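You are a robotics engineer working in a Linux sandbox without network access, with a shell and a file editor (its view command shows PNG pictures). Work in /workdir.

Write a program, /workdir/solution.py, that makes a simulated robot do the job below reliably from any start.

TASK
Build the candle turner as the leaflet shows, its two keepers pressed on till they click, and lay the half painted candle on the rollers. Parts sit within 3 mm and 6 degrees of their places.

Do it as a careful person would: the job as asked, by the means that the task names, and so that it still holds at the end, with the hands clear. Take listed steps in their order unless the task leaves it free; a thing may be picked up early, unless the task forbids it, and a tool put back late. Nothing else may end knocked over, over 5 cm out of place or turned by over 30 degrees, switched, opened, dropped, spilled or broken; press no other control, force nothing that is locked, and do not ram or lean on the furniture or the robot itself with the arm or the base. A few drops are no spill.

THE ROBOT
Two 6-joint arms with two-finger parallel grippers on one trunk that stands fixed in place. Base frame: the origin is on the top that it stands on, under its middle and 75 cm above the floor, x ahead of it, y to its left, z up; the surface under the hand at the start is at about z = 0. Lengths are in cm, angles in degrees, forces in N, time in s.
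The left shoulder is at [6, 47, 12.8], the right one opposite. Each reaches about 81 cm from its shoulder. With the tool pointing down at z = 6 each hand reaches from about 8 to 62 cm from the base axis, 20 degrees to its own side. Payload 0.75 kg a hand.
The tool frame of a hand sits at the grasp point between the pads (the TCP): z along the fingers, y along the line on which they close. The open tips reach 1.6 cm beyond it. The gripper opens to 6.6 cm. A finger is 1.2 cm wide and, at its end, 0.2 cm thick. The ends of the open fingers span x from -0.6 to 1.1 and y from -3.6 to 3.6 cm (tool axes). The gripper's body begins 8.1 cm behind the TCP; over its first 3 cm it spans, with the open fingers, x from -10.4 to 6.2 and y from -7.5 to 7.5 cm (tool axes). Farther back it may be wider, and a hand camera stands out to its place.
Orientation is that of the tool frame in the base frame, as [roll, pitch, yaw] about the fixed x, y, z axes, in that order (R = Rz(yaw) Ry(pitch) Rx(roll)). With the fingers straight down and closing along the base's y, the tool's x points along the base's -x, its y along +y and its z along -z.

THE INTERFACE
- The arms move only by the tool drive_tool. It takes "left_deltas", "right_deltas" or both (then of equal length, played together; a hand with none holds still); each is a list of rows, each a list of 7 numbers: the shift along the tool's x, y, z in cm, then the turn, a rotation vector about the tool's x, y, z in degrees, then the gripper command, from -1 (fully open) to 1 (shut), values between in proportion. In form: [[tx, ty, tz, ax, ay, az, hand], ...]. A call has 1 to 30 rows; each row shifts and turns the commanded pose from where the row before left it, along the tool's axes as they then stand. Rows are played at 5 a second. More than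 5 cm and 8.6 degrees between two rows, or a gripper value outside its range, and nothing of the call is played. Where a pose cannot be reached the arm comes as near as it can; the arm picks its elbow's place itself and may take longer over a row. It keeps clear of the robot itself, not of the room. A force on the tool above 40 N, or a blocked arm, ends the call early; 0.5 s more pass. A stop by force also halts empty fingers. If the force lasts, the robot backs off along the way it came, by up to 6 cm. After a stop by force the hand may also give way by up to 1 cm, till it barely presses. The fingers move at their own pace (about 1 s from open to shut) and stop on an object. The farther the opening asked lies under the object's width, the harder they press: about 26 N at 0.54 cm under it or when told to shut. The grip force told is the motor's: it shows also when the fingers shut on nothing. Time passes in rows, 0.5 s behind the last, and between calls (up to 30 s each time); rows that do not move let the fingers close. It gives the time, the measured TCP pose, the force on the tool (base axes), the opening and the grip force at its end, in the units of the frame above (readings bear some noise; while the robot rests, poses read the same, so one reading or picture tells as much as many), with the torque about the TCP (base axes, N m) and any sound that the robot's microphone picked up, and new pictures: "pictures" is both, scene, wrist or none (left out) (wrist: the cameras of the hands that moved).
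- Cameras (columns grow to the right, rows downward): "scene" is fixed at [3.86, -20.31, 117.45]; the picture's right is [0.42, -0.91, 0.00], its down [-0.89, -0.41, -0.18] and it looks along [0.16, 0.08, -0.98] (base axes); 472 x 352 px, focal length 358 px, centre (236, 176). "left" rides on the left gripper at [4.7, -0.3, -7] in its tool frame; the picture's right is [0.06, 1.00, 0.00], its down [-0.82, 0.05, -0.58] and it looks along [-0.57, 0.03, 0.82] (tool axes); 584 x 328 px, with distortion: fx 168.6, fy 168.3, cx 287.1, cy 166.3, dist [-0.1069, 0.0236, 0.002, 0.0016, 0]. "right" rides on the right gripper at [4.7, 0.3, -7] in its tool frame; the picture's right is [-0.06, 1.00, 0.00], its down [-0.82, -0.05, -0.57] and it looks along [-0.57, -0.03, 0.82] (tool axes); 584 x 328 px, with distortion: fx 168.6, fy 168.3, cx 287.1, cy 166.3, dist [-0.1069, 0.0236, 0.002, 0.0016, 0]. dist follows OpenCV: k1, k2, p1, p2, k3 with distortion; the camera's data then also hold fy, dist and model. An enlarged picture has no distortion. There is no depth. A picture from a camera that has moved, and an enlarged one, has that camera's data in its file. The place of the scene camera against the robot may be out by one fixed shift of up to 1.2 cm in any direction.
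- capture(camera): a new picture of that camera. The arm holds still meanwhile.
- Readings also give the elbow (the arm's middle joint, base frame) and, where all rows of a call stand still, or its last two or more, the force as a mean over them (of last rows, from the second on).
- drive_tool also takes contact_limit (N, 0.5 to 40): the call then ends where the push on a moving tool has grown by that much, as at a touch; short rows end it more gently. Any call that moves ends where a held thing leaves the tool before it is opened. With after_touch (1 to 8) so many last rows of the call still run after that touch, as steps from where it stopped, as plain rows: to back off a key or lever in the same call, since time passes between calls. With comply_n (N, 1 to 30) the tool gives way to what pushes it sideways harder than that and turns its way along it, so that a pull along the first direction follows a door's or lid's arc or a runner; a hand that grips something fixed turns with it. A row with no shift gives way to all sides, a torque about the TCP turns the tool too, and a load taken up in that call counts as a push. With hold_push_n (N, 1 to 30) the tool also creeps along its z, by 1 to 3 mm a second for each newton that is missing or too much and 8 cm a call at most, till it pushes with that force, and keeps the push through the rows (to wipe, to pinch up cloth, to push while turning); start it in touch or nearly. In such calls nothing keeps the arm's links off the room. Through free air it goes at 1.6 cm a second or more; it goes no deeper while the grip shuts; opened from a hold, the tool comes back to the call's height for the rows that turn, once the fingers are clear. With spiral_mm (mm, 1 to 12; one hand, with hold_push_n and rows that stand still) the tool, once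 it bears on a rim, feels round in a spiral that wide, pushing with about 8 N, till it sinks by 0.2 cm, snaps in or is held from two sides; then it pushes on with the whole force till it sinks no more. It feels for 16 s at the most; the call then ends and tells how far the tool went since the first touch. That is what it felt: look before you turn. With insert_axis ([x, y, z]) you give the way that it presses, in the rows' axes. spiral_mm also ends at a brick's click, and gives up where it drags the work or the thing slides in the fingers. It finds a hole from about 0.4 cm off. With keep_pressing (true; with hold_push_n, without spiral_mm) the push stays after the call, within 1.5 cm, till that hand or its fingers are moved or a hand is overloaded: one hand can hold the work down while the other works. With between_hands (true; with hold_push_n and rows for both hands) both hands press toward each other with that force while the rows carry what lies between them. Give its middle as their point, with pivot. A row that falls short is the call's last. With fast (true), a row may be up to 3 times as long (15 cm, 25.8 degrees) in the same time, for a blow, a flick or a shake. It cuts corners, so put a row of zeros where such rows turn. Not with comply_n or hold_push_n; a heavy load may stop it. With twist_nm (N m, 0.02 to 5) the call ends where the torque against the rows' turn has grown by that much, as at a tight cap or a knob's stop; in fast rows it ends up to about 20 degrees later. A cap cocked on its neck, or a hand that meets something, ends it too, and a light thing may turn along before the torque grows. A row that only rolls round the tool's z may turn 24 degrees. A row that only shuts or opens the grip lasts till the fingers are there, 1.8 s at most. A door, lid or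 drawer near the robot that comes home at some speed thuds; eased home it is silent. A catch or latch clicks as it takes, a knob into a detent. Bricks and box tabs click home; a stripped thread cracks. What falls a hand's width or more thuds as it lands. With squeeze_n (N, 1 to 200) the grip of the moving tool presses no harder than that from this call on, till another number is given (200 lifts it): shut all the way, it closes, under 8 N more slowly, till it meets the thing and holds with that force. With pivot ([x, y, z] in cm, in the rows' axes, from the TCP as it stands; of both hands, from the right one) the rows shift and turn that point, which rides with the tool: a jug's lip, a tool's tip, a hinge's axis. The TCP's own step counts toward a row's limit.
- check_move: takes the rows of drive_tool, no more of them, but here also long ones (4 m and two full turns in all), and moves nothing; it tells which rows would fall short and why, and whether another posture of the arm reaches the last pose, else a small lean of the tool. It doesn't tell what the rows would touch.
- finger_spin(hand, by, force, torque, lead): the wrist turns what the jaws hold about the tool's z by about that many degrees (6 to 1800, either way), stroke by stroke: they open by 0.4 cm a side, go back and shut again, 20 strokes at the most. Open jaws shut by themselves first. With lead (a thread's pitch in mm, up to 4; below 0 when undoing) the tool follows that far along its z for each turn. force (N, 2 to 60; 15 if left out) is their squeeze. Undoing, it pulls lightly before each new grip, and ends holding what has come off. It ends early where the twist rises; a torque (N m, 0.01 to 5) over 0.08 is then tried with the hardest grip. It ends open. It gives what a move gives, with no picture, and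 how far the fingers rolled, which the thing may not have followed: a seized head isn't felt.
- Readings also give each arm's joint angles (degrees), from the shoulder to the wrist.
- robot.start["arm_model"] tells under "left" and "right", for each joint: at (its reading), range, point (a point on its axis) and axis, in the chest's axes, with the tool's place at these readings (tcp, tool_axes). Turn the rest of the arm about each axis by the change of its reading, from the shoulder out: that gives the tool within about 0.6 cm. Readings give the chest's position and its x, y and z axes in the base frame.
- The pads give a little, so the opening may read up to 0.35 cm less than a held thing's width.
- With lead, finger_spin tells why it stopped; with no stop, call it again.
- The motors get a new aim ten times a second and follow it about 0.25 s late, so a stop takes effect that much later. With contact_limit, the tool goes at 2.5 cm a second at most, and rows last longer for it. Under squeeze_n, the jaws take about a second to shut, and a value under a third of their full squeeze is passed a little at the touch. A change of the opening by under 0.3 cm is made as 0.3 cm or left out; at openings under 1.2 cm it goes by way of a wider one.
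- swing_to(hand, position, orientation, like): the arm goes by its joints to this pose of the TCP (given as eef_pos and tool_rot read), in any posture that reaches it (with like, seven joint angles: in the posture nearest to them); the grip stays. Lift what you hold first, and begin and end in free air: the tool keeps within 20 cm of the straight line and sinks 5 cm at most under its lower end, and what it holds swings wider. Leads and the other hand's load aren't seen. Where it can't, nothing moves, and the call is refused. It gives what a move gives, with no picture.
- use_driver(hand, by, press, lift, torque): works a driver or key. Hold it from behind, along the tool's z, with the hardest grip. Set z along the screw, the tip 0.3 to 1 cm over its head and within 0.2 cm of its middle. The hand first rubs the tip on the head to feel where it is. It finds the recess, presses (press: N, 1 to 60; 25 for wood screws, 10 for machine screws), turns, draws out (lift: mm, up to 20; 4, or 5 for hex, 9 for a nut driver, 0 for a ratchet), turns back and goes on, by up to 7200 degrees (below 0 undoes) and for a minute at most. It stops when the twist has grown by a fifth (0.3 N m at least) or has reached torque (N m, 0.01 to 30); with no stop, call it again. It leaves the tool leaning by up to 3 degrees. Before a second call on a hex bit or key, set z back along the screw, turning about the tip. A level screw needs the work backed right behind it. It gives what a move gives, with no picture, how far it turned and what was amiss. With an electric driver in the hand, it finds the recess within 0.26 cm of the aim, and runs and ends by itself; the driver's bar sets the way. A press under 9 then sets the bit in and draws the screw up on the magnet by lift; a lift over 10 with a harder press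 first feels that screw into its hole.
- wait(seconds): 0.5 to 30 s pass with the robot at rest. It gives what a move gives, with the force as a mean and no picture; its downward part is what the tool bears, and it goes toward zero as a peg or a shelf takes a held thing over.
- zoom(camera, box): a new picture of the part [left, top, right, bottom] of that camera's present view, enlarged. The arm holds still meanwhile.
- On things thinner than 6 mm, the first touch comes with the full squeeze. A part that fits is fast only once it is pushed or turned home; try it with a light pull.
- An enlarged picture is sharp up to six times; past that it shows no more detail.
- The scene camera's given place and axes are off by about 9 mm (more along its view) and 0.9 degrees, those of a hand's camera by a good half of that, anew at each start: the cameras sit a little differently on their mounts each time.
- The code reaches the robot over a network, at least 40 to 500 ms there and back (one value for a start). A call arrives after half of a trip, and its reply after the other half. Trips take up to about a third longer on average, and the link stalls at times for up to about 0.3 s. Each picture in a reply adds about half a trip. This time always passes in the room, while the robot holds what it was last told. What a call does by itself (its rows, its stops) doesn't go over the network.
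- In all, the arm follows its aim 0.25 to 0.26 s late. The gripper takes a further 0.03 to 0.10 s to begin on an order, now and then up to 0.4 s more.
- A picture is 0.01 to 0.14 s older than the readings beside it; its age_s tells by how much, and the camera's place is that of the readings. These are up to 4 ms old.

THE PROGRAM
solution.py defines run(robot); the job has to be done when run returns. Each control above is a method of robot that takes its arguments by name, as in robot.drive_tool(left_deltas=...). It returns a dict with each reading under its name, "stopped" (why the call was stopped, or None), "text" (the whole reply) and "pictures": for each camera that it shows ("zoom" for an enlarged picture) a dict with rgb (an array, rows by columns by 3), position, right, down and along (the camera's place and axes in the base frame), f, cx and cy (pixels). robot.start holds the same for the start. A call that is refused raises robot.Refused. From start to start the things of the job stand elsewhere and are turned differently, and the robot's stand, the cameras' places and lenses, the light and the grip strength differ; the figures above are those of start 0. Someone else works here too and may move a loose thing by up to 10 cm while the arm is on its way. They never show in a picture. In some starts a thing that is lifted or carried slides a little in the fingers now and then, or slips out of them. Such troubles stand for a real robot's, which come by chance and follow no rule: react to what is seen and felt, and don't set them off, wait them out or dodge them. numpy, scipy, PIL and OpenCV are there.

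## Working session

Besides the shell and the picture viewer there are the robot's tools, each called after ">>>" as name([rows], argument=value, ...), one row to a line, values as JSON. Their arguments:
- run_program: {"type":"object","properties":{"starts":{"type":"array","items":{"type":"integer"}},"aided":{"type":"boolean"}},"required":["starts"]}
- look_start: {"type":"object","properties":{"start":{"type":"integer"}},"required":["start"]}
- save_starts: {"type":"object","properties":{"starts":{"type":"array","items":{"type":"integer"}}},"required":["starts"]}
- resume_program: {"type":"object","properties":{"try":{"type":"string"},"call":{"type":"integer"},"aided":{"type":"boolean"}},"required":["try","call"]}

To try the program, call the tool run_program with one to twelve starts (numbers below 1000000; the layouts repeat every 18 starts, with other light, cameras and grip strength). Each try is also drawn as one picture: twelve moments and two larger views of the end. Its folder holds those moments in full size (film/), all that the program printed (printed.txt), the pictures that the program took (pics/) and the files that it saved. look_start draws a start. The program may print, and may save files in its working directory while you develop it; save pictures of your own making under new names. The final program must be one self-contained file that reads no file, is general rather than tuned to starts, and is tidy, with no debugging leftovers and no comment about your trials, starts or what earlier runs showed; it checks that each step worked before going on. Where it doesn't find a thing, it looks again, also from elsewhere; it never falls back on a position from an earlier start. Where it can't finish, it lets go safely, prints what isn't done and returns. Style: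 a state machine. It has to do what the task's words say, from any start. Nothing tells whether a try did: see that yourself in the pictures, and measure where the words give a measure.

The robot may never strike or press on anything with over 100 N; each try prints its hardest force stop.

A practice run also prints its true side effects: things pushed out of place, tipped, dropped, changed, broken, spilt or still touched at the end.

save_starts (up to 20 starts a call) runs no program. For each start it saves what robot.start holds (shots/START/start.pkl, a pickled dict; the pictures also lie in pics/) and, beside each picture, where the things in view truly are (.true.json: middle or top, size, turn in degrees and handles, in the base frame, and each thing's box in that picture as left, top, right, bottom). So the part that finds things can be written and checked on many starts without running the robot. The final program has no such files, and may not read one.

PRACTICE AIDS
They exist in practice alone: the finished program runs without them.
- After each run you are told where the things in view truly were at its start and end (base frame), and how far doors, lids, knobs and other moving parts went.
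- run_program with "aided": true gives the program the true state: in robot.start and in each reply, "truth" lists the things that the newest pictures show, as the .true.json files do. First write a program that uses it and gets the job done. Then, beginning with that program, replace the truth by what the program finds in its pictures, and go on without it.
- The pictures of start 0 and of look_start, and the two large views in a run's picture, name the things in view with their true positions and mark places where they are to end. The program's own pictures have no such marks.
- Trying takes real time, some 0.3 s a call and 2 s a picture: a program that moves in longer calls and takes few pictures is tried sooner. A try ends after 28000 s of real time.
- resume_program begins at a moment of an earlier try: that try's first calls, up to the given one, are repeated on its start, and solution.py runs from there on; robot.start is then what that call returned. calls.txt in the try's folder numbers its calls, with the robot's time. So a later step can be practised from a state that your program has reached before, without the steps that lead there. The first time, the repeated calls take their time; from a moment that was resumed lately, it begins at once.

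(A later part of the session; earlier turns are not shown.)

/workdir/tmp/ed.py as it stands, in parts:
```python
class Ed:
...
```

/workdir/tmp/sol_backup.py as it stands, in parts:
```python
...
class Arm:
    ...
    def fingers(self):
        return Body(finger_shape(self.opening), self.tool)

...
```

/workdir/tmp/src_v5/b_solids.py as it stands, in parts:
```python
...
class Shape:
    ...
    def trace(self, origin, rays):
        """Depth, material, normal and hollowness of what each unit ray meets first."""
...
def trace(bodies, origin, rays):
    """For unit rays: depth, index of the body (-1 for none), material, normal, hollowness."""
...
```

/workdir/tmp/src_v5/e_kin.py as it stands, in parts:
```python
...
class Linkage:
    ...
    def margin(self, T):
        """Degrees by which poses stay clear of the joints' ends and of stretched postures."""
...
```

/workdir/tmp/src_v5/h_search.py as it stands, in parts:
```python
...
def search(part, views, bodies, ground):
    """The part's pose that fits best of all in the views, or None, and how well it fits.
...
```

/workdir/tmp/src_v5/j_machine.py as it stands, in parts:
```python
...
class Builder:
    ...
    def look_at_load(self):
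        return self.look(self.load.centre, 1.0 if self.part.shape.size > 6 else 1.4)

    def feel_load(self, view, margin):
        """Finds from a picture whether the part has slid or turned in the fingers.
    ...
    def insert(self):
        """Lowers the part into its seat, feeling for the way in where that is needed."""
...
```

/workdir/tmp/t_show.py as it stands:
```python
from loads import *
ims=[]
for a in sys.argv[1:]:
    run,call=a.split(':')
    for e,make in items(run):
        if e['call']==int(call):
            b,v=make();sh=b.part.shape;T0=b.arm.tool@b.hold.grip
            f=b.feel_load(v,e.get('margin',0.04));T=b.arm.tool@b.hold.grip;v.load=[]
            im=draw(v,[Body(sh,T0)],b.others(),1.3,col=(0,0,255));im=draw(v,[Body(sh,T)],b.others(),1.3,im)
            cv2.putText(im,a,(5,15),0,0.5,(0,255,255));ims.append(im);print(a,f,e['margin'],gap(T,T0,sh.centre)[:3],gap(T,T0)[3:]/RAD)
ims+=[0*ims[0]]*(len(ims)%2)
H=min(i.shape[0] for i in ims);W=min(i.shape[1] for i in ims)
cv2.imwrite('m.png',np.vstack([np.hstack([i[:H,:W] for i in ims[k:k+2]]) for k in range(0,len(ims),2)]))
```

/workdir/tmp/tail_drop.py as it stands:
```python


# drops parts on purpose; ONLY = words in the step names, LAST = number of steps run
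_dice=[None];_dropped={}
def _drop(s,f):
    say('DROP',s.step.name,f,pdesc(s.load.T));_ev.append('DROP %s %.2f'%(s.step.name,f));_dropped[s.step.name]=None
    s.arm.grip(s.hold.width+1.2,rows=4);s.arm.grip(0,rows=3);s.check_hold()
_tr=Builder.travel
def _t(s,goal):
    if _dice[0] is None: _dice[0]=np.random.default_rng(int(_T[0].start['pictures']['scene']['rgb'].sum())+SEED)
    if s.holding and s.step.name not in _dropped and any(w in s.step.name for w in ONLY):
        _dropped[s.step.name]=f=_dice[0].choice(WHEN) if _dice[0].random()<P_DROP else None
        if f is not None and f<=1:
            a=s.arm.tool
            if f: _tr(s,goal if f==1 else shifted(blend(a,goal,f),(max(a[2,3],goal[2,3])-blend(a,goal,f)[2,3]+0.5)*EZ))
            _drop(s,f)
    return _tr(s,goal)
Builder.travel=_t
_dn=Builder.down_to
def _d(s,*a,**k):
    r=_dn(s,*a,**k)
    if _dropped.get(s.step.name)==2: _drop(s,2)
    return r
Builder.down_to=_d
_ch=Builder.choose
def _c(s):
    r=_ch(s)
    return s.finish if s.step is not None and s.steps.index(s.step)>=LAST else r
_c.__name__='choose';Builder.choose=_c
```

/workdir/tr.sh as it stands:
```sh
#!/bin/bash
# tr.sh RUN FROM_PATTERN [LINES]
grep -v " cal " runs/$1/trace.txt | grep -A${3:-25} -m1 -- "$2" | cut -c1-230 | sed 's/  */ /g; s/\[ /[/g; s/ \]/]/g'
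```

```bash
cd /workdir && ./tr.sh 030_start135 "== insert plain" 8; ./tr.sh 030_start136 "== insert plain" 8;  ./tr.sh 030_start137 "== line_up left post" 30; ./tr.sh 030_start139 "== line_up right post" 12;  ./tr.sh 030_start123 "== line_up left post" 12
```

```text
122 189 == insert plain roller 
123 191 move r [2.7 -3.2 8.7] [0.12 0.05 0.13] [0.3 -0.1 -0.2] w1.69 [2. 0. 7.]
124 192 move r [2.7 -3.1 8.7] [0.13 0.23 0.36] [0.6 -0.4 -0.1] w1.69 [3. 3. 9.]
125 192 load 0.63 [-0. 0. -0.] [-0. 0. -0.] vs target [0.08 0.19 1.18] [0.5 -0.3 -0.2] ERR [-0.03 0.08 -0.07] z[-0. -0.1] tilt 90
125 192 miss 0.20 1.18 0.6 fit 0.27 ERR [-0.03 0.08 -0.07] z[-0. -0.1] tilt 90
125 192 == back_off plain roller 
126 194 move r [2.6 -3.2 9.8] [-0.09 -0.07 -0.11] [0. 0. 0.2] w1.69 [0. 1. -7.]
126 194 == bring plain roller tries 1
127 195 move r [2.6 -3.3 12.7] [0.05 0. -0.12] [-0.3 0.2 -0.1] w1.69 [-8. -6. -3.]
124 195 == insert plain roller 
125 196 move r [2.8 -3. 8.9] [0.25 0.17 0.27] [0.4 -0.2 0.] w1.69 [1. 1. 5.]
126 198 move r [2.8 -2.9 8.8] [0.24 0.24 0.46] [0.5 -0.5 0.1] w1.69 [3. 2. 9.]
127 198 load 0.67 [0. 0. 0.] [-0. 0. -0.] vs target [0.26 0.27 1.27] [0.6 -0.5 0.] ERR [0.04 -0.06 0.02] z[-0.1 -0.] tilt 90
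127 198 miss 0.38 1.27 0.6 fit 0.24 ERR [0.05 -0.06 0.02] z[-0.1 -0.] tilt 90
127 198 == back_off plain roller 
128 200 move r [2.8 -2.9 10.] [-0.07 -0.07 -0.06] [-0.3 0.1 0.4] w1.69 [0. 0. -8.]
128 200 == bring plain roller tries 1
129 201 move r [2.7 -3.2 12.9] [0.11 -0.04 -0.06] [-0.1 -0.2 -0.5] w1.69 [5. 4. -4.]
 84 159 == line_up left post 
 85 159 load 0.63 [0. 0. 0.] [-0. 0. -0.] vs target [-0.07 0.01 2.08] [-0.1 -0.1 -0.] ERR [0.04 0.03 0.03] z[-0. -0.] tilt 0
 85 159 base 0.90 [-0. 0. -0.] [0. 0. 0.]
 86 162 move r [1.7 8.4 7.8] [-0.08 -0.14 -0.29] [-0.2 0.3 0.1] w1.29 [-5. -7. 0.]
 87 163 move r [1.8 8.5 8.] [0.01 0. -0.02] [0.1 0.1 0.1] w1.29 [-10. -12. -2.]
 87 163 == insert left post 
 88 164 move r [1.8 8.6 7.4] [0.04 0.06 0.31] [-0. -0.1 -0.3] w1.29 [1. 3. 7.]
 89 164 load 0.65 [-0. -0. -0.] [-0. -0. 0.] vs target [0.08 0.03 1.07] [-0. -0.1 -0.2] ERR [-0.03 -0.05 0.02] z[-0. -0.] tilt 0
 89 164 miss 0.07 1.07 0.3 fit 0.44 ERR [-0.04 -0.06 0.02] z[-0. -0.] tilt 0
 89 164 == back_off left post 
 90 167 move r [1.8 8.5 8.6] [-0.05 -0.04 -0.09] [-0. -0.1 -0.] w1.29 [1. 2. -6.]
 90 167 == bring left post tries 1
 91 169 move r [0.9 12.8 11.6] [-0.09 -0.06 0.06] [-0.2 0.1 -0.5] w1.29 [-11. -17. -5.]
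 92 171 move r [0.9 12.9 9.5] [-0.08 -0.02 -0.07] [-0.1 0.2 0.1] w1.29 [15. 23. 2.]
 93 171 load 0.69 [-0. 0.01 -0.] [-0. -0. -0.] vs target [-0.87 4.31 3.15] [-0.1 0.1 0.1] ERR [0.03 0.01 -0.02] z[0. 0.] tilt 0
 93 171 base 0.82 [-0. 0.01 -0.] [0. 0. -0.]
 94 176 move r [1.7 8.5 8.5] [-0.08 -0.05 -0.06] [-0.1 0.1 0.2] w1.29 [12. 17. 0.]
 94 176 == line_up left post tries 1
 95 176 load 0.65 [0. 0. 0.] [-0. -0. -0.] vs target [-0.06 -0.08 2.14] [-0.1 0.1 0.2] ERR [0.04 0.03 -0.01] z[0. -0.1] tilt 0
 95 176 base 0.94 [-0. 0.01 -0.] [0. 0. -0.]
 96 179 move r [1.7 8.4 8.] [-0.08 -0.07 -0.15] [0.1 -0. 0.] w1.29 [-2. -2. 2.]
 97 180 move r [1.7 8.5 7.9] [-0.04 -0.02 -0.1] [0. -0. 0.1] w1.29 [-9. -12. -2.]
 97 180 == insert left post tries 1
 98 182 move r [1.7 8.5 7.1] [-0.01 0.02 -0.08] [-0.3 0.1 -0.1] w1.29 [3. 4. 3.]
 99 183 move r [1.7 8.5 6.9] [-0.02 0. 0.17] [-0.2 0.1 -0.] w1.29 [12. 16. -0.]
100 184 move r [1.7 8.6 6.9] [0.01 0.06 0.62] [0. -0.2 -0.1] w1.29 [-0. -0. 11.]
101 184 load 0.67 [0.05 0.01 0.47] [0. -0.2 0.1] vs target [0.06 0.04 0.03] [-0. -0.4 -0.2] ERR [0.04 -0.05 0.08] z[0. 0.1] tilt 0
101 184 miss 0.05 0.03 0.5 fit 0.40 ERR [0.04 -0.05 0.08] z[0. 0.] tilt 0
101 184 == back_off left post tries 1
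102 188 move r [1.8 8.6 8.9] [0.02 0.04 -0.] [0. -0.1 -0.3] w1.29 [2. 2. -7.]
102 188 == bring left post tries 2
 32 51 == line_up right post 
 33 51 load 0.68 [-0. -0. -0.] [-0. -0. -0.] vs target [0.03 -0.14 2.02] [0. 0.3 -0.2] ERR [0.04 -0.05 -0.04] z[-0. -0.1] tilt 0
 33 51 base 0.80 [-0. 0. -0.] [-0. 0. 0.]
 34 53 move r [1.9 -8.4 7.6] [0.07 0.11 0.06] [-0.2 -0. -0.2] w1.30 [0. -0. 3.]
 35 54 move r [1.8 -8.4 7.3] [-0.03 0.07 -0.11] [0.1 0. -0.1] w1.30 [10. 8. -1.]
 36 55 move r [1.8 -8.4 7.3] [-0.02 0.04 0.] [0.2 0. -0.1] w1.30 [8. 6. -2.]
 36 55 == insert right post 
 37 57 move r [1.9 -8.5 6.9] [0.04 0.01 0.34] [0.2 0. -0.1] w1.30 [0. 1. 8.]
 38 57 load 0.70 [-0. 0. -0.] [-0. -0. 0.] vs target [0.08 -0. 1.04] [0.2 -0. -0.1] ERR [-0.02 -0.02 -0.] z[-0.1 -0.1] tilt 0
 38 57 miss 0.08 1.04 0.3 fit 0.30 ERR [-0.02 -0.01 -0.01] z[-0.1 -0.1] tilt 0
 38 57 == back_off right post 
 39 60 move r [2.1 -8.5 8.] [0.14 -0.02 0.02] [-0.1 -0.1 0.1] w1.30 [1. 0. -6.]
 39 60 == bring right post tries 1
 77 137 == line_up left post 
 78 137 load 0.64 [-0. -0. -0.] [-0. -0. 0.] vs target [-0.02 -0.01 2.18] [-0. -0.1 -0.1] ERR [0.07 0.01 0.03] z[-0. -0.] tilt 0
 78 137 base 0.92 [0.01 0. -0.] [0. 0. 0.]
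 79 140 move r [1.6 8.5 7.4] [-0.1 -0.04 -0.21] [-0.2 0.2 -0.] w1.30 [-4. -6. 1.]
 80 141 move r [1.7 8.5 7.6] [0.02 -0. 0.01] [0. 0.1 -0.] w1.30 [-0. 0. -6.]
 80 141 == insert left post 
 81 142 move r [1.8 8.6 7.] [0.11 0.06 0.35] [0.3 -0.3 0.] w1.30 [4. 7. 9.]
 82 142 load 0.54 [0. 0. -0.] [0. -0. 0.] vs target [0.14 0.08 1.11] [0.3 -0.3 0.] ERR [0.03 -0.02 -0.05] z[-0. 0.] tilt 0
 82 142 miss 0.13 1.11 0.4 fit 0.37 ERR [0.02 -0.03 -0.04] z[-0. 0.] tilt 0
 82 142 == back_off left post 
 83 145 move r [1.8 8.5 8.1] [-0.04 -0.04 -0.12] [-0.1 -0.1 -0.1] w1.30 [1. 1. -7.]
 83 145 == bring left post tries 1
 84 147 move r [0.4 12.4 11.1] [-0.17 0.05 0.01] [0.2 -0. -0.1] w1.30 [-12. -18. -6.]
```

```bash
cd /workdir && cat > tmp/loadstat.py <<'EOF'
import re,glob,sys,numpy as np
n={}
for f in sorted(glob.glob('runs/%s/trace.txt'%sys.argv[1])):
    for l in open(f):
        if '==' in l: name=l.split('== ')[1].strip();st=name.split()[0]
        m=re.search(r' load (\d\.\d\d) \[(.*?)\] \[(.*?)\].*ERR \[(.*?)\]',l)
        if m:
            d,a,e=(np.array(m.group(i).split(),float) for i in (2,3,4));n[st]=n.get(st,0)+1
            if np.linalg.norm(d)>0.28 or np.abs(a).max()>2.5: print(f[5:-10],l[:4],name,m.group(1),d,a,'ERR',e,'BAD' if np.linalg.norm(e)>0.27 else '')
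print(n)
EOF
python3 tmp/loadstat.py '0[23][089]_*' | grep -v "^020" | grep -v 028_start129; cat tmp/bench.py
```

```text
028_start123 214  set_down left keeper 0.53 [-0.44  0.02  0.77] [ 0.3 26.9  0.1] ERR [-0.49  0.75  0.56] BAD
028_start128  73  bring right post 0.67 [0.01 0.02 0.5 ] [-0.1 -0.4  0.2] ERR [-0.04  0.01  0.02] 
028_start128 110  set_down left post 0.73 [ 0.3  -0.01  0.77] [-0.  -1.2  0.3] ERR [ 0.01 -0.04  0.1 ] 
028_start130  49  insert right post 0.73 [-0.03 -0.   -0.03] [ 0.1  5.9 -0.2] ERR [ 0.01 -0.05 -0.01] 
028_start130 293  line_up right keeper 0.71 [ 0.03 -0.02 -0.22] [ 0.1  6.4 -0.5] ERR [-0.06 -0.04  0.17] 
028_start132 181  bring right keeper 0.85 [ 0.03 -0.02  0.33] [-0.   3.3 -0.1] ERR [-0.02 -0.06  0.11] 
028_start134  98  bring left post 0.77 [0.12 0.   0.31] [-0.1 -1.   0.1] ERR [-0.03 -0.02  0.1 ] 
029_start131 189  line_up right keeper 0.81 [-0.05 -0.01  0.23] [ 0.  -3.7 -0.1] ERR [ 0.04 -0.03 -0.24] 
029_start131 257  bring hand rest 0.78 [-0.24 -0.01  0.15] [-0.  -0.  -0.1] ERR [-0.04 -0.04 -0.04] 
030_start129 106  insert drive roller 0.72 [0.16 0.01 0.56] [ 0.  -3.5  0.1] ERR [-0.02  0.1  -0.56] BAD
030_start129 117  insert drive roller tries 1 0.64 [-0.02 -0.01 -0.07] [0.  3.  0.1] ERR [ 0.05  0.15 -0.28] BAD
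030_start129 128  insert drive roller tries 2 0.63 [-0.01  0.01 -0.25] [0.1 4.6 0.2] ERR [ 0.04  0.09 -0.08] 
030_start129 139  insert drive roller tries 3 0.65 [0.4  0.   0.55] [-0.  -4.6  0. ] ERR [ 0.04 -0.01 -0.67] BAD
030_start129 143  set_down drive roller tries 4 0.69 [-0.35 -0.01 -0.45] [-0.1  4.1 -0.1] ERR [-0.03  0.07 -0.12] 
030_start129 165  insert drive roller tries 4 0.76 [0.16 0.   0.56] [ 0.1 -3.5  0.2] ERR [ 0.01  0.11 -0.5 ] BAD
030_start136 236  bring left keeper 0.86 [-0.05  0.02  0.38] [0.  2.2 0. ] ERR [-0.   -0.04  0.04] 
030_start137  83  bring left post 0.74 [ 0.05 -0.    0.53] [-0.1 -0.8 -0.1] ERR [0.02 0.03 0.02] 
030_start137 101  insert left post tries 1 0.67 [0.05 0.01 0.47] [ 0.  -0.2  0.1] ERR [ 0.04 -0.05  0.08] 
{'set_down': 39, 'bring': 159, 'line_up': 158, 'insert': 120}
from loads import *
import multiprocessing as mp,time
cv2.setNumThreads(1)
B=pickle.load(open('bench.pkl','rb'))
def work(run):
    want={c:k for r,c,k in B if r==run and k in (sys.argv[1:] or ['slid','wrong','plain'])};out=[]
    for e,make in items(run):
        if e['call'] in want:
            b,v=make();t=time.time();found=b.feel_load(v,e.get('margin',0.04));t=time.time()-t
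            T=b.arm.tool@b.hold.grip;kind=b.part.kind
            err=apply(T,kind.shape.centre)-e['truth']['centre']
            up=T[2,2] if kind.spin is not EY else T[2,1];tilt=np.arccos(np.clip(up,-1,1))/RAD
            dt=abs(tilt-e['truth']['tilt']) if kind in(POST,REST,POT) else 0
            out.append((run,e['call'],want[e['call']],b.step.name,found,err,dt,t,np.linalg.norm(apply(b.arm.tool@e['grip'],kind.shape.centre)-e['truth']['centre'])))
    return out
if __name__=='__main__':
    with mp.Pool(2) as p: R=sum(p.map(work,sorted({b[0] for b in B}),1),[])
    pickle.dump(R,open('bench_out.pkl','wb'))
    for c in('slid','wrong','plain'):
        r=[x for x in R if x[2]==c]
        if r: e=np.array([np.linalg.norm(x[5]) for x in r]);print(c,len(r),'median %.3f mean %.3f >0.3: %d >0.6: %d tilt>4: %d time %.2f'%(np.median(e),e.mean(),(e>.3).sum(),(e>.6).sum(),sum(x[6]>4 for x in r),np.mean([x[7] for x in r])))
    for x in R:
        if np.linalg.norm(x[5])>0.6 or x[6]>6: print(' ',x[0][:3],x[0][9:],x[1],x[2],x[3],'found %.2f'%x[4],x[5],'dtilt %.0f'%x[6],'slide %.1f'%x[8])
```

```bash
cd /workdir && cat > tmp/e1.py <<'EOF'
import sys;sys.path.insert(0,'tmp')
from ed import Ed
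with Ed('src/j_machine.py') as r:
    r('''    def feel_load(self, view, margin):
        """Finds from a picture whether the part has slid or turned in the fingers.

        A change is believed where it fits better by the margin.
        """''','''    def feel_load(self, view, margin, carried=False):
        """Finds from a picture how the part sits in the fingers, and gives the share of its lines found.

        A change is believed where it fits better by the margin. A part that was carried may have slid far.
        """''')
    r("        if fit.found < 0.85:\n            level","        if carried and fit.found < 0.85:\n            level")
    r("self.feel_load(self.look_at_load(), 0.04)","self.feel_load(self.look_at_load(), 0.04, True)")
    r("self.feel_load(view, -0.05 if step.tries % 2 else 0.04) > 0.5","self.feel_load(view, -0.05 if step.tries % 2 else 0.04, True) > 0.5")
EOF
python3 tmp/e1.py; sed -i "s/b.feel_load(v,e.get('margin',0.04))/b.feel_load(v,e.get('margin',0.04),True)/" tmp/bench.py tmp/t_show.py; cat > tmp/cfg.py <<'EOF'
SEED=1;P_DROP=0.6;ONLY=['roller','rest','pot','candle'];LAST=9;WHEN=[0,0.3,0.5,0.7,0.85,1,1]
EOF
./build.sh dev tmp/tail_drop.py tmp/cfg.py
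```

```text
(no output)
```

>>> run_program(starts=[140,141,142,143,144,145,146,147], aided=true)

```text
start 140: the program ran to its end; ended at 466 s after 396 calls; force stops 0; side effects: none; picture: runs/031_start140/film.png
truly, at the start (base frame, cm): end post middle [38.0, 6.0, 4.4], turned -90.0 degrees; end post middle [38.0, -29.0, 4.4], turned -90.0 degrees; plain roller middle [29.0, 12.5, 3.0], turned -180.0 degrees; drive roller middle [23.0, 12.1, 3.0], turned 2.0 degrees; hand rest middle [18.3, -17.2, 2.4], turned -8.0 degrees; half painted candle middle [29.0, -36.1, 2.8], turned 0.0 degrees; lacquer pot middle [19.4, -28.2, 2.7], turned -72.0 degrees; axle keeper middle [40.3, 17.2, 1.7], turned -26.0 degrees; axle keeper middle [34.0, -44.6, 1.7], turned 177.0 degrees; tea towel middle [37.1, 50.0, 0.3], its own corners [[48.6, 66.7, 0.1], [48.1, 66.5, 0.3], [48.2, 65.9, 0.4], [48.2, 65.4, 0.6]], 26% lying open; turner base middle [33.0, -11.5, 2.6], turned -90.0 degrees; turner kit board middle [33.5, -11.5, 1.5], turned -90.0 degrees; turner leaflet middle [62.0, -11.5, 13.3], turned -90.0 degrees; lantern kit board middle [52.5, -11.5, 66.2], turned -90.0 degrees
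truly, at the end (base frame, cm): end post middle [34.6, -3.0, 5.0], turned -90.0 degrees; end post middle [34.5, -20.0, 5.0], turned -90.0 degrees; plain roller middle [35.6, -11.5, 6.6], turned 180.0 degrees; drive roller middle [33.4, -12.2, 6.6], turned 180.0 degrees; hand rest middle [29.1, -9.0, 4.2], turned 90.0 degrees; half painted candle middle [34.5, -11.7, 8.2], turned 0.0 degrees; lacquer pot middle [29.0, -20.3, 3.3], turned -118.0 degrees; axle keeper middle [34.6, -3.0, 8.5], turned -90.0 degrees; axle keeper middle [34.5, -20.0, 8.5], turned 90.0 degrees; tea towel middle [37.1, 50.0, 0.3], its own corners [[48.6, 66.7, 0.1], [48.1, 66.5, 0.3], [48.2, 65.9, 0.4], [48.2, 65.4, 0.6]], 26% lying open
retries ['DROP drive roller 0.70', 'drive roller:find', 'drive roller:bring', 'drive roller:bring', 'DROP plain roller 0.30', 'plain roller:find', 'DROP hand rest 0.70', 'hand rest:find']

start 141: the program ran to its end; ended at 492 s after 220 calls; force stops 0; side effects: none; picture: runs/031_start141/film.png
truly, at the start (base frame, cm): end post middle [43.0, 6.0, 4.4], turned -90.0 degrees; end post middle [43.0, -29.0, 4.4], turned -90.0 degrees; plain roller middle [34.0, 12.5, 3.0], turned -180.0 degrees; drive roller middle [28.0, 12.1, 3.0], turned 180.0 degrees; hand rest middle [19.9, -11.9, 2.2], turned -132.0 degrees; half painted candle middle [34.0, -36.1, 2.8], turned 0.0 degrees; lacquer pot middle [10.7, -19.5, 1.8], turned 88.0 degrees; axle keeper middle [42.4, 18.4, 1.7], turned 41.0 degrees; axle keeper middle [51.0, -35.0, 1.7], turned 130.0 degrees; turner base middle [38.0, -11.5, 2.6], turned -90.0 degrees; turner kit board middle [38.5, -11.5, 1.5], turned -90.0 degrees; turner leaflet middle [67.0, -11.5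, 13.3], turned -90.0 degrees
truly, at the end (base frame, cm): end post middle [39.5, -2.9, 5.0], turned 90.0 degrees; end post middle [39.5, -20.0, 5.0], turned -90.0 degrees; plain roller middle [40.3, -8.0, 6.7], turned 169.0 degrees; drive roller middle [38.4, -12.4, 6.6], turned -180.0 degrees; hand rest middle [19.9, -11.9, 2.2], turned -132.0 degrees; half painted candle middle [34.0, -36.1, 2.8], turned 0.0 degrees; lacquer pot middle [10.7, -19.5, 1.8], turned 88.0 degrees; axle keeper middle [42.4, 18.4, 1.7], turned 41.0 degrees; axle keeper middle [51.0, -35.0, 1.7], turned 130.0 degrees; tea towel middle [42.1, 50.0, 0.3], its own corners [[53.6, 66.7, 0.1], [53.1, 66.5, 0.3], [53.2, 65.9, 0.4], [53.2, 65.4, 0.6]], 26% lying open
Not done: plain roller
Not done: right keeper
Not done: left keeper
Not done: hand rest
Not done: lacquer pot
Not done: candle
retries ['left post:bring', 'DROP drive roller 0.85', 'drive roller:find', 'DROP plain roller 0.85', 'plain roller:find', 'plain roller:choose', 'plain roller:find', 'plain roller:choose', 'plain roller:choose', 'plain roller:find', 'plain roller:find', 'plain roller:find', 'plain roller:find', 'plain roller:find', 'plain roller:choose', 'plain roller:choose']

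start 142: the program ran to its end; ended at 263 s after 155 calls; force stops 0; side effects: none; picture: runs/031_start142/film.png
truly, at the start (base frame, cm): end post middle [43.0, 6.0, 4.4], turned -90.0 degrees; end post middle [43.0, -29.0, 4.4], turned -90.0 degrees; plain roller middle [34.1, 12.5, 3.0], turned 180.0 degrees; drive roller middle [28.0, 12.1, 3.0], turned 2.0 degrees; hand rest middle [21.8, -10.1, 2.4], turned 177.0 degrees; half painted candle middle [33.9, -36.1, 2.8], turned 0.0 degrees; lacquer pot middle [24.1, -41.2, 2.7], turned 141.0 degrees; axle keeper middle [40.2, 17.8, 1.7], turned 150.0 degrees; axle keeper middle [41.6, -45.5, 1.7], turned 1.0 degrees; tea towel middle [42.2, 50.0, 0.3], its own corners [[53.6, 66.7, 0.1], [53.1, 66.5, 0.3], [53.2, 65.8, 0.4], [53.2, 65.4, 0.6]], 26% lying open; turner base middle [38.0, -11.5, 2.6], turned -90.0 degrees; turner kit board middle [38.5, -11.5, 1.5], turned -90.0 degrees; turner leaflet middle [67.0, -11.5, 13.3], turned -90.0 degrees
truly, at the end (base frame, cm): end post middle [39.5, -3.0, 5.0], turned 90.0 degrees; end post middle [39.5, -20.0, 5.0], turned -90.0 degrees; plain roller middle [40.6, -11.6, 6.6], turned 180.0 degrees; drive roller middle [38.4, -12.3, 6.6], turned 180.0 degrees; hand rest middle [21.8, -10.1, 2.4], turned 177.0 degrees; half painted candle middle [33.9, -36.1, 2.8], turned 0.0 degrees; lacquer pot middle [24.1, -41.2, 2.7], turned 141.0 degrees; axle keeper middle [40.2, 17.8, 1.7], turned 150.0 degrees; axle keeper middle [41.6, -45.5, 1.7], turned 1.0 degrees; tea towel middle [42.2, 50.0, 0.3], its own corners [[53.6, 66.7, 0.1], [53.1, 66.5, 0.3], [53.2, 65.8, 0.4], [53.2, 65.4, 0.6]], 26% lying open
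Not done: plain roller
Not done: right keeper
Not done: left keeper
Not done: hand rest
Not done: lacquer pot
Not done: candle
retries ['DROP plain roller 1.00', 'plain roller:find', 'plain roller:choose', 'plain roller:choose', 'plain roller:choose', 'plain roller:choose', 'plain roller:choose', 'plain roller:find', 'plain roller:choose', 'plain roller:choose']

start 143: the program ran to its end; ended at 483 s after 349 calls; force stops 0; side effects: none; picture: runs/031_start143/film.png
truly, at the start (base frame, cm): end post middle [38.0, 1.0, 4.4], turned -90.0 degrees; end post middle [38.0, -34.0, 4.4], turned -90.0 degrees; plain roller middle [29.0, 7.5, 3.0], turned -180.0 degrees; drive roller middle [23.0, 7.1, 3.0], turned 2.0 degrees; hand rest middle [13.2, -9.5, 2.0], turned -59.0 degrees; half painted candle middle [29.0, -41.1, 2.8], turned 0.0 degrees; lacquer pot middle [17.6, -32.1, 2.7], turned 88.0 degrees; axle keeper middle [36.4, 15.2, 1.7], turned 169.0 degrees; axle keeper middle [47.4, -42.6, 1.7], turned 135.0 degrees; tea towel middle [37.2, 45.0, 0.3], its own corners [[48.6, 61.7, 0.1], [48.1, 61.5, 0.3], [48.2, 60.9, 0.4], [48.2, 60.4, 0.6]], 26% lying open; turner base middle [33.0, -16.5, 2.6], turned -90.0 degrees; turner kit board middle [33.5, -16.5, 1.5], turned -90.0 degrees
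truly, at the end (base frame, cm): end post middle [34.5, -7.9, 5.0], turned 90.0 degrees; end post middle [34.5, -24.9, 5.0], turned -90.0 degrees; plain roller middle [35.7, -16.5, 6.6], turned -180.0 degrees; drive roller middle [33.4, -17.5, 6.6], turned -180.0 degrees; hand rest middle [29.0, -13.9, 4.2], turned 90.0 degrees; half painted candle middle [34.5, -16.9, 8.2], turned -180.0 degrees; lacquer pot middle [29.0, -25.2, 3.3], turned -64.0 degrees; axle keeper middle [34.5, -7.9, 8.5], turned 90.0 degrees; axle keeper middle [34.5, -24.9, 8.5], turned 90.0 degrees; tea towel middle [37.2, 45.0, 0.3], its own corners [[48.6, 61.7, 0.1], [48.1, 61.5, 0.3], [48.2, 60.9, 0.4], [48.2, 60.4, 0.6]], 26% lying open; turner base middle [33.1, -16.5, 2.6], turned -90.0 degrees; turner kit board middle [33.5, -16.5, 1.5], turned -90.0 degrees
retries ['DROP drive roller 0.70', 'drive roller:find', 'drive roller:find', 'right keeper:bring', 'right keeper:bring', 'DROP lacquer pot 0.85', 'lacquer pot:find', 'DROP candle 0.00', 'candle:find']

start 144: the program ran to its end; ended at 452 s after 267 calls; force stops 0; side effects: none; picture: runs/031_start144/film.png
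truly, at the start (base frame, cm): end post middle [38.0, 1.0, 4.4], turned -90.0 degrees; end post middle [38.0, -34.0, 4.4], turned -90.0 degrees; plain roller middle [29.0, 7.5, 3.0], turned -180.0 degrees; drive roller middle [23.0, 7.1, 3.0], turned 2.0 degrees; hand rest middle [12.1, -28.9, 1.5], turned -79.0 degrees; half painted candle middle [29.0, -41.1, 2.8], turned 0.0 degrees; lacquer pot middle [11.4, -6.9, 1.8], turned -60.0 degrees; axle keeper middle [32.5, 8.0, 1.7], turned -8.0 degrees; axle keeper middle [46.0, -47.0, 1.7], turned -15.0 degrees; tea towel middle [37.2, 45.0, 0.3], its own corners [[48.6, 61.7, 0.1], [48.1, 61.5, 0.3], [48.2, 60.9, 0.4], [48.2, 60.4, 0.6]], 26% lying open; turner base middle [33.0, -16.5, 2.6], turned -90.0 degrees; turner kit board middle [33.5, -16.5, 1.5], turned -90.0 degrees; turner leaflet middle [62.0, -16.5, 13.3], turned -90.0 degrees
truly, at the end (base frame, cm): end post middle [34.5, -8.0, 5.0], turned -90.0 degrees; end post middle [34.4, -25.0, 5.0], turned -90.0 degrees; plain roller middle [35.6, -16.5, 6.6], turned 180.0 degrees; drive roller middle [33.3, -17.4, 6.6], turned 0.0 degrees; hand rest middle [29.0, -13.9, 4.2], turned -90.0 degrees; half painted candle middle [34.5, -16.7, 8.2], turned 0.0 degrees; lacquer pot middle [28.9, -25.2, 3.3], turned -60.0 degrees; axle keeper middle [34.5, -8.0, 8.5], turned -90.0 degrees; axle keeper middle [34.4, -25.0, 8.5], turned -91.0 degrees; tea towel middle [37.2, 45.0, 0.3], its own corners [[48.6, 61.7, 0.1], [48.1, 61.5, 0.3], [48.2, 60.9, 0.4], [48.2, 60.4, 0.6]], 26% lying open; turner base middle [33.0, -16.5, 2.6], turned -90.0 degrees; turner kit board middle [33.5, -16.5, 1.5], turned -90.0 degrees
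retries ['DROP drive roller 0.30', 'drive roller:find', 'DROP hand rest 1.00', 'hand rest:find', 'DROP candle 0.30', 'candle:find']

start 145: the program ran to its end; ended at 637 s after 345 calls; force stops 0; side effects: none; picture: runs/031_start145/film.png
truly, at the start (base frame, cm): end post middle [43.0, 6.0, 4.4], turned -90.0 degrees; end post middle [43.0, -29.0, 4.4], turned -90.0 degrees; plain roller middle [34.0, 12.5, 3.0], turned -180.0 degrees; drive roller middle [28.0, 12.1, 3.0], turned 2.0 degrees; hand rest middle [23.7, -17.4, 2.4], turned 14.0 degrees; half painted candle middle [34.0, -36.1, 2.8], turned 0.0 degrees; lacquer pot middle [17.6, -26.5, 1.5], turned -89.0 degrees; axle keeper middle [45.5, 16.5, 1.7], turned 151.0 degrees; axle keeper middle [48.8, -40.7, 1.7], turned 102.0 degrees; turner base middle [38.0, -11.5, 2.6], turned -90.0 degrees; turner kit board middle [38.5, -11.5, 1.5], turned -90.0 degrees; turner leaflet middle [67.0, -11.5, 13.3], turned -90.0 degrees
truly, at the end (base frame, cm): end post middle [39.5, -2.9, 5.0], turned 90.0 degrees; end post middle [39.5, -19.9, 5.0], turned -90.0 degrees; plain roller middle [40.6, -11.3, 6.6], turned -180.0 degrees; drive roller middle [38.4, -12.4, 6.6], turned 180.0 degrees; hand rest middle [34.0, -8.9, 4.2], turned 90.0 degrees; half painted candle middle [39.5, -11.8, 8.2], turned 2.0 degrees; lacquer pot middle [34.0, -20.2, 3.3], turned 28.0 degrees; axle keeper middle [39.5, -2.9, 8.5], turned -90.0 degrees; axle keeper middle [39.5, -19.9, 8.5], turned 90.0 degrees; tea towel middle [42.1, 50.0, 0.3], its own corners [[53.6, 66.7, 0.1], [53.1, 66.5, 0.3], [53.2, 65.9, 0.4], [53.2, 65.4, 0.6]], 26% lying open
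retries ['DROP plain roller 0.85', 'plain roller:find', 'plain roller:choose', 'plain roller:choose', 'plain roller:choose', 'plain roller:choose', 'plain roller:choose', 'plain roller:find', 'plain roller:find', 'plain roller:choose', 'left keeper:bring', 'hand rest:bring']

start 146: the program ran to its end; ended at 334 s after 191 calls; force stops 0; side effects: none; picture: runs/031_start146/film.png
truly, at the start (base frame, cm): end post middle [43.0, 6.0, 4.4], turned -90.0 degrees; end post middle [43.0, -29.0, 4.4], turned -90.0 degrees; plain roller middle [34.0, 12.5, 3.0], turned -180.0 degrees; drive roller middle [28.0, 12.1, 3.0], turned 2.0 degrees; hand rest middle [11.3, -2.5, 1.5], turned 123.0 degrees; half painted candle middle [34.0, -36.1, 2.8], turned 0.0 degrees; lacquer pot middle [26.0, -2.9, 2.7], turned -64.0 degrees; axle keeper middle [45.9, 19.6, 1.7], turned 121.0 degrees; axle keeper middle [41.4, -41.4, 1.7], turned 93.0 degrees; turner base middle [38.0, -11.5, 2.6], turned -90.0 degrees; turner kit board middle [38.5, -11.5, 1.5], turned -90.0 degrees; turner leaflet middle [67.0, -11.5, 13.3], turned -90.0 degrees
truly, at the end (base frame, cm): end post middle [39.5, -3.0, 5.0], turned 90.0 degrees; end post middle [39.5, -20.0, 5.0], turned -90.0 degrees; plain roller middle [40.6, -11.5, 6.6], turned -180.0 degrees; drive roller middle [38.4, -12.4, 6.6], turned 0.0 degrees; hand rest middle [11.3, -2.5, 1.5], turned 123.0 degrees; half painted candle middle [34.0, -36.1, 2.8], turned 0.0 degrees; lacquer pot middle [26.0, -2.9, 2.7], turned -64.0 degrees; axle keeper middle [45.9, 19.6, 1.7], turned 121.0 degrees; axle keeper middle [41.4, -41.4, 1.7], turned 93.0 degrees; tea towel middle [42.1, 50.0, 0.3],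 its own corners [[53.6, 66.7, 0.1], [53.1, 66.5, 0.3], [53.2, 65.9, 0.4], [53.2, 65.4, 0.6]], 26% lying open
Not done: plain roller
Not done: right keeper
Not done: left keeper
Not done: hand rest
Not done: lacquer pot
Not done: candle
retries ['right post:bring', 'left post:bring', 'DROP plain roller 1.00', 'plain roller:find', 'plain roller:choose', 'plain roller:choose', 'plain roller:choose', 'plain roller:choose', 'plain roller:find', 'plain roller:find', 'plain roller:find', 'plain roller:choose', 'plain roller:choose']

start 147: the program ran to its end; ended at 577 s after 350 calls; force stops 0; side effects: none; picture: runs/031_start147/film.png
truly, at the start (base frame, cm): end post middle [43.0, 6.0, 4.4], turned -90.0 degrees; end post middle [43.0, -29.0, 4.4], turned -90.0 degrees; plain roller middle [34.0, 12.5, 3.0], turned -180.0 degrees; drive roller middle [27.9, 12.1, 3.0], turned 0.0 degrees; hand rest middle [19.6, -12.2, 2.2], turned 49.0 degrees; half painted candle middle [34.0, -36.1, 2.8], turned 0.0 degrees; lacquer pot middle [15.8, -29.0, 1.8], turned 124.0 degrees; axle keeper middle [39.5, 14.9, 1.7], turned 95.0 degrees; axle keeper middle [48.3, -40.9, 1.7], turned 49.0 degrees; turner base middle [38.0, -11.5, 2.6], turned -90.0 degrees; turner kit board middle [38.5, -11.5, 1.5], turned -90.0 degrees; turner leaflet middle [67.0, -11.5, 13.3], turned -90.0 degrees
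truly, at the end (base frame, cm): end post middle [39.5, -2.9, 5.0], turned 90.0 degrees; end post middle [39.5, -20.0, 5.0], turned -90.0 degrees; plain roller middle [40.6, -11.3, 6.6], turned -180.0 degrees; drive roller middle [38.4, -12.5, 6.6], turned -180.0 degrees; hand rest middle [34.0, -9.0, 4.2], turned 90.0 degrees; half painted candle middle [39.5, -11.9, 8.2], turned 0.0 degrees; lacquer pot middle [34.0, -20.3, 3.3], turned -177.0 degrees; axle keeper middle [39.5, -2.9, 8.5], turned -90.0 degrees; axle keeper middle [39.5, -20.0, 8.5], turned 90.0 degrees; tea towel middle [42.1, 50.0, 0.3], its own corners [[53.6, 66.7, 0.1], [53.1, 66.5, 0.3], [53.2, 65.9, 0.4], [53.2, 65.4, 0.6]], 26% lying open
retries ['DROP drive roller 0.70', 'drive roller:find', 'DROP plain roller 0.50', 'plain roller:find', 'plain roller:bring', 'plain roller:bring', 'DROP lacquer pot 1.00', 'lacquer pot:find', 'DROP candle 0.00', 'candle:find']
```

```bash
cd /workdir && ls && wc -l src/*.py
```

```text
__pycache__
build.sh
calib1.py
calib2.py
calib3.py
dbg.py
dev.py
dev_old.py
exp0.py
exp1.py
exp2.py
exp3.py
exp4.py
exp5.py
exp6.py
geom.py
kin1.py
kin2.py
mont.py
pics
replay.py
runs
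shots
solution.py
src
start0
tmp
tr.sh
   72 src/a_head.py
  202 src/b_solids.py
  201 src/c_models.py
  260 src/d_vision.py
   63 src/e_kin.py
  285 src/f_arm.py
   72 src/g_scene.py
  176 src/h_search.py
  137 src/i_plan.py
  555 src/j_machine.py
 2023 total
```

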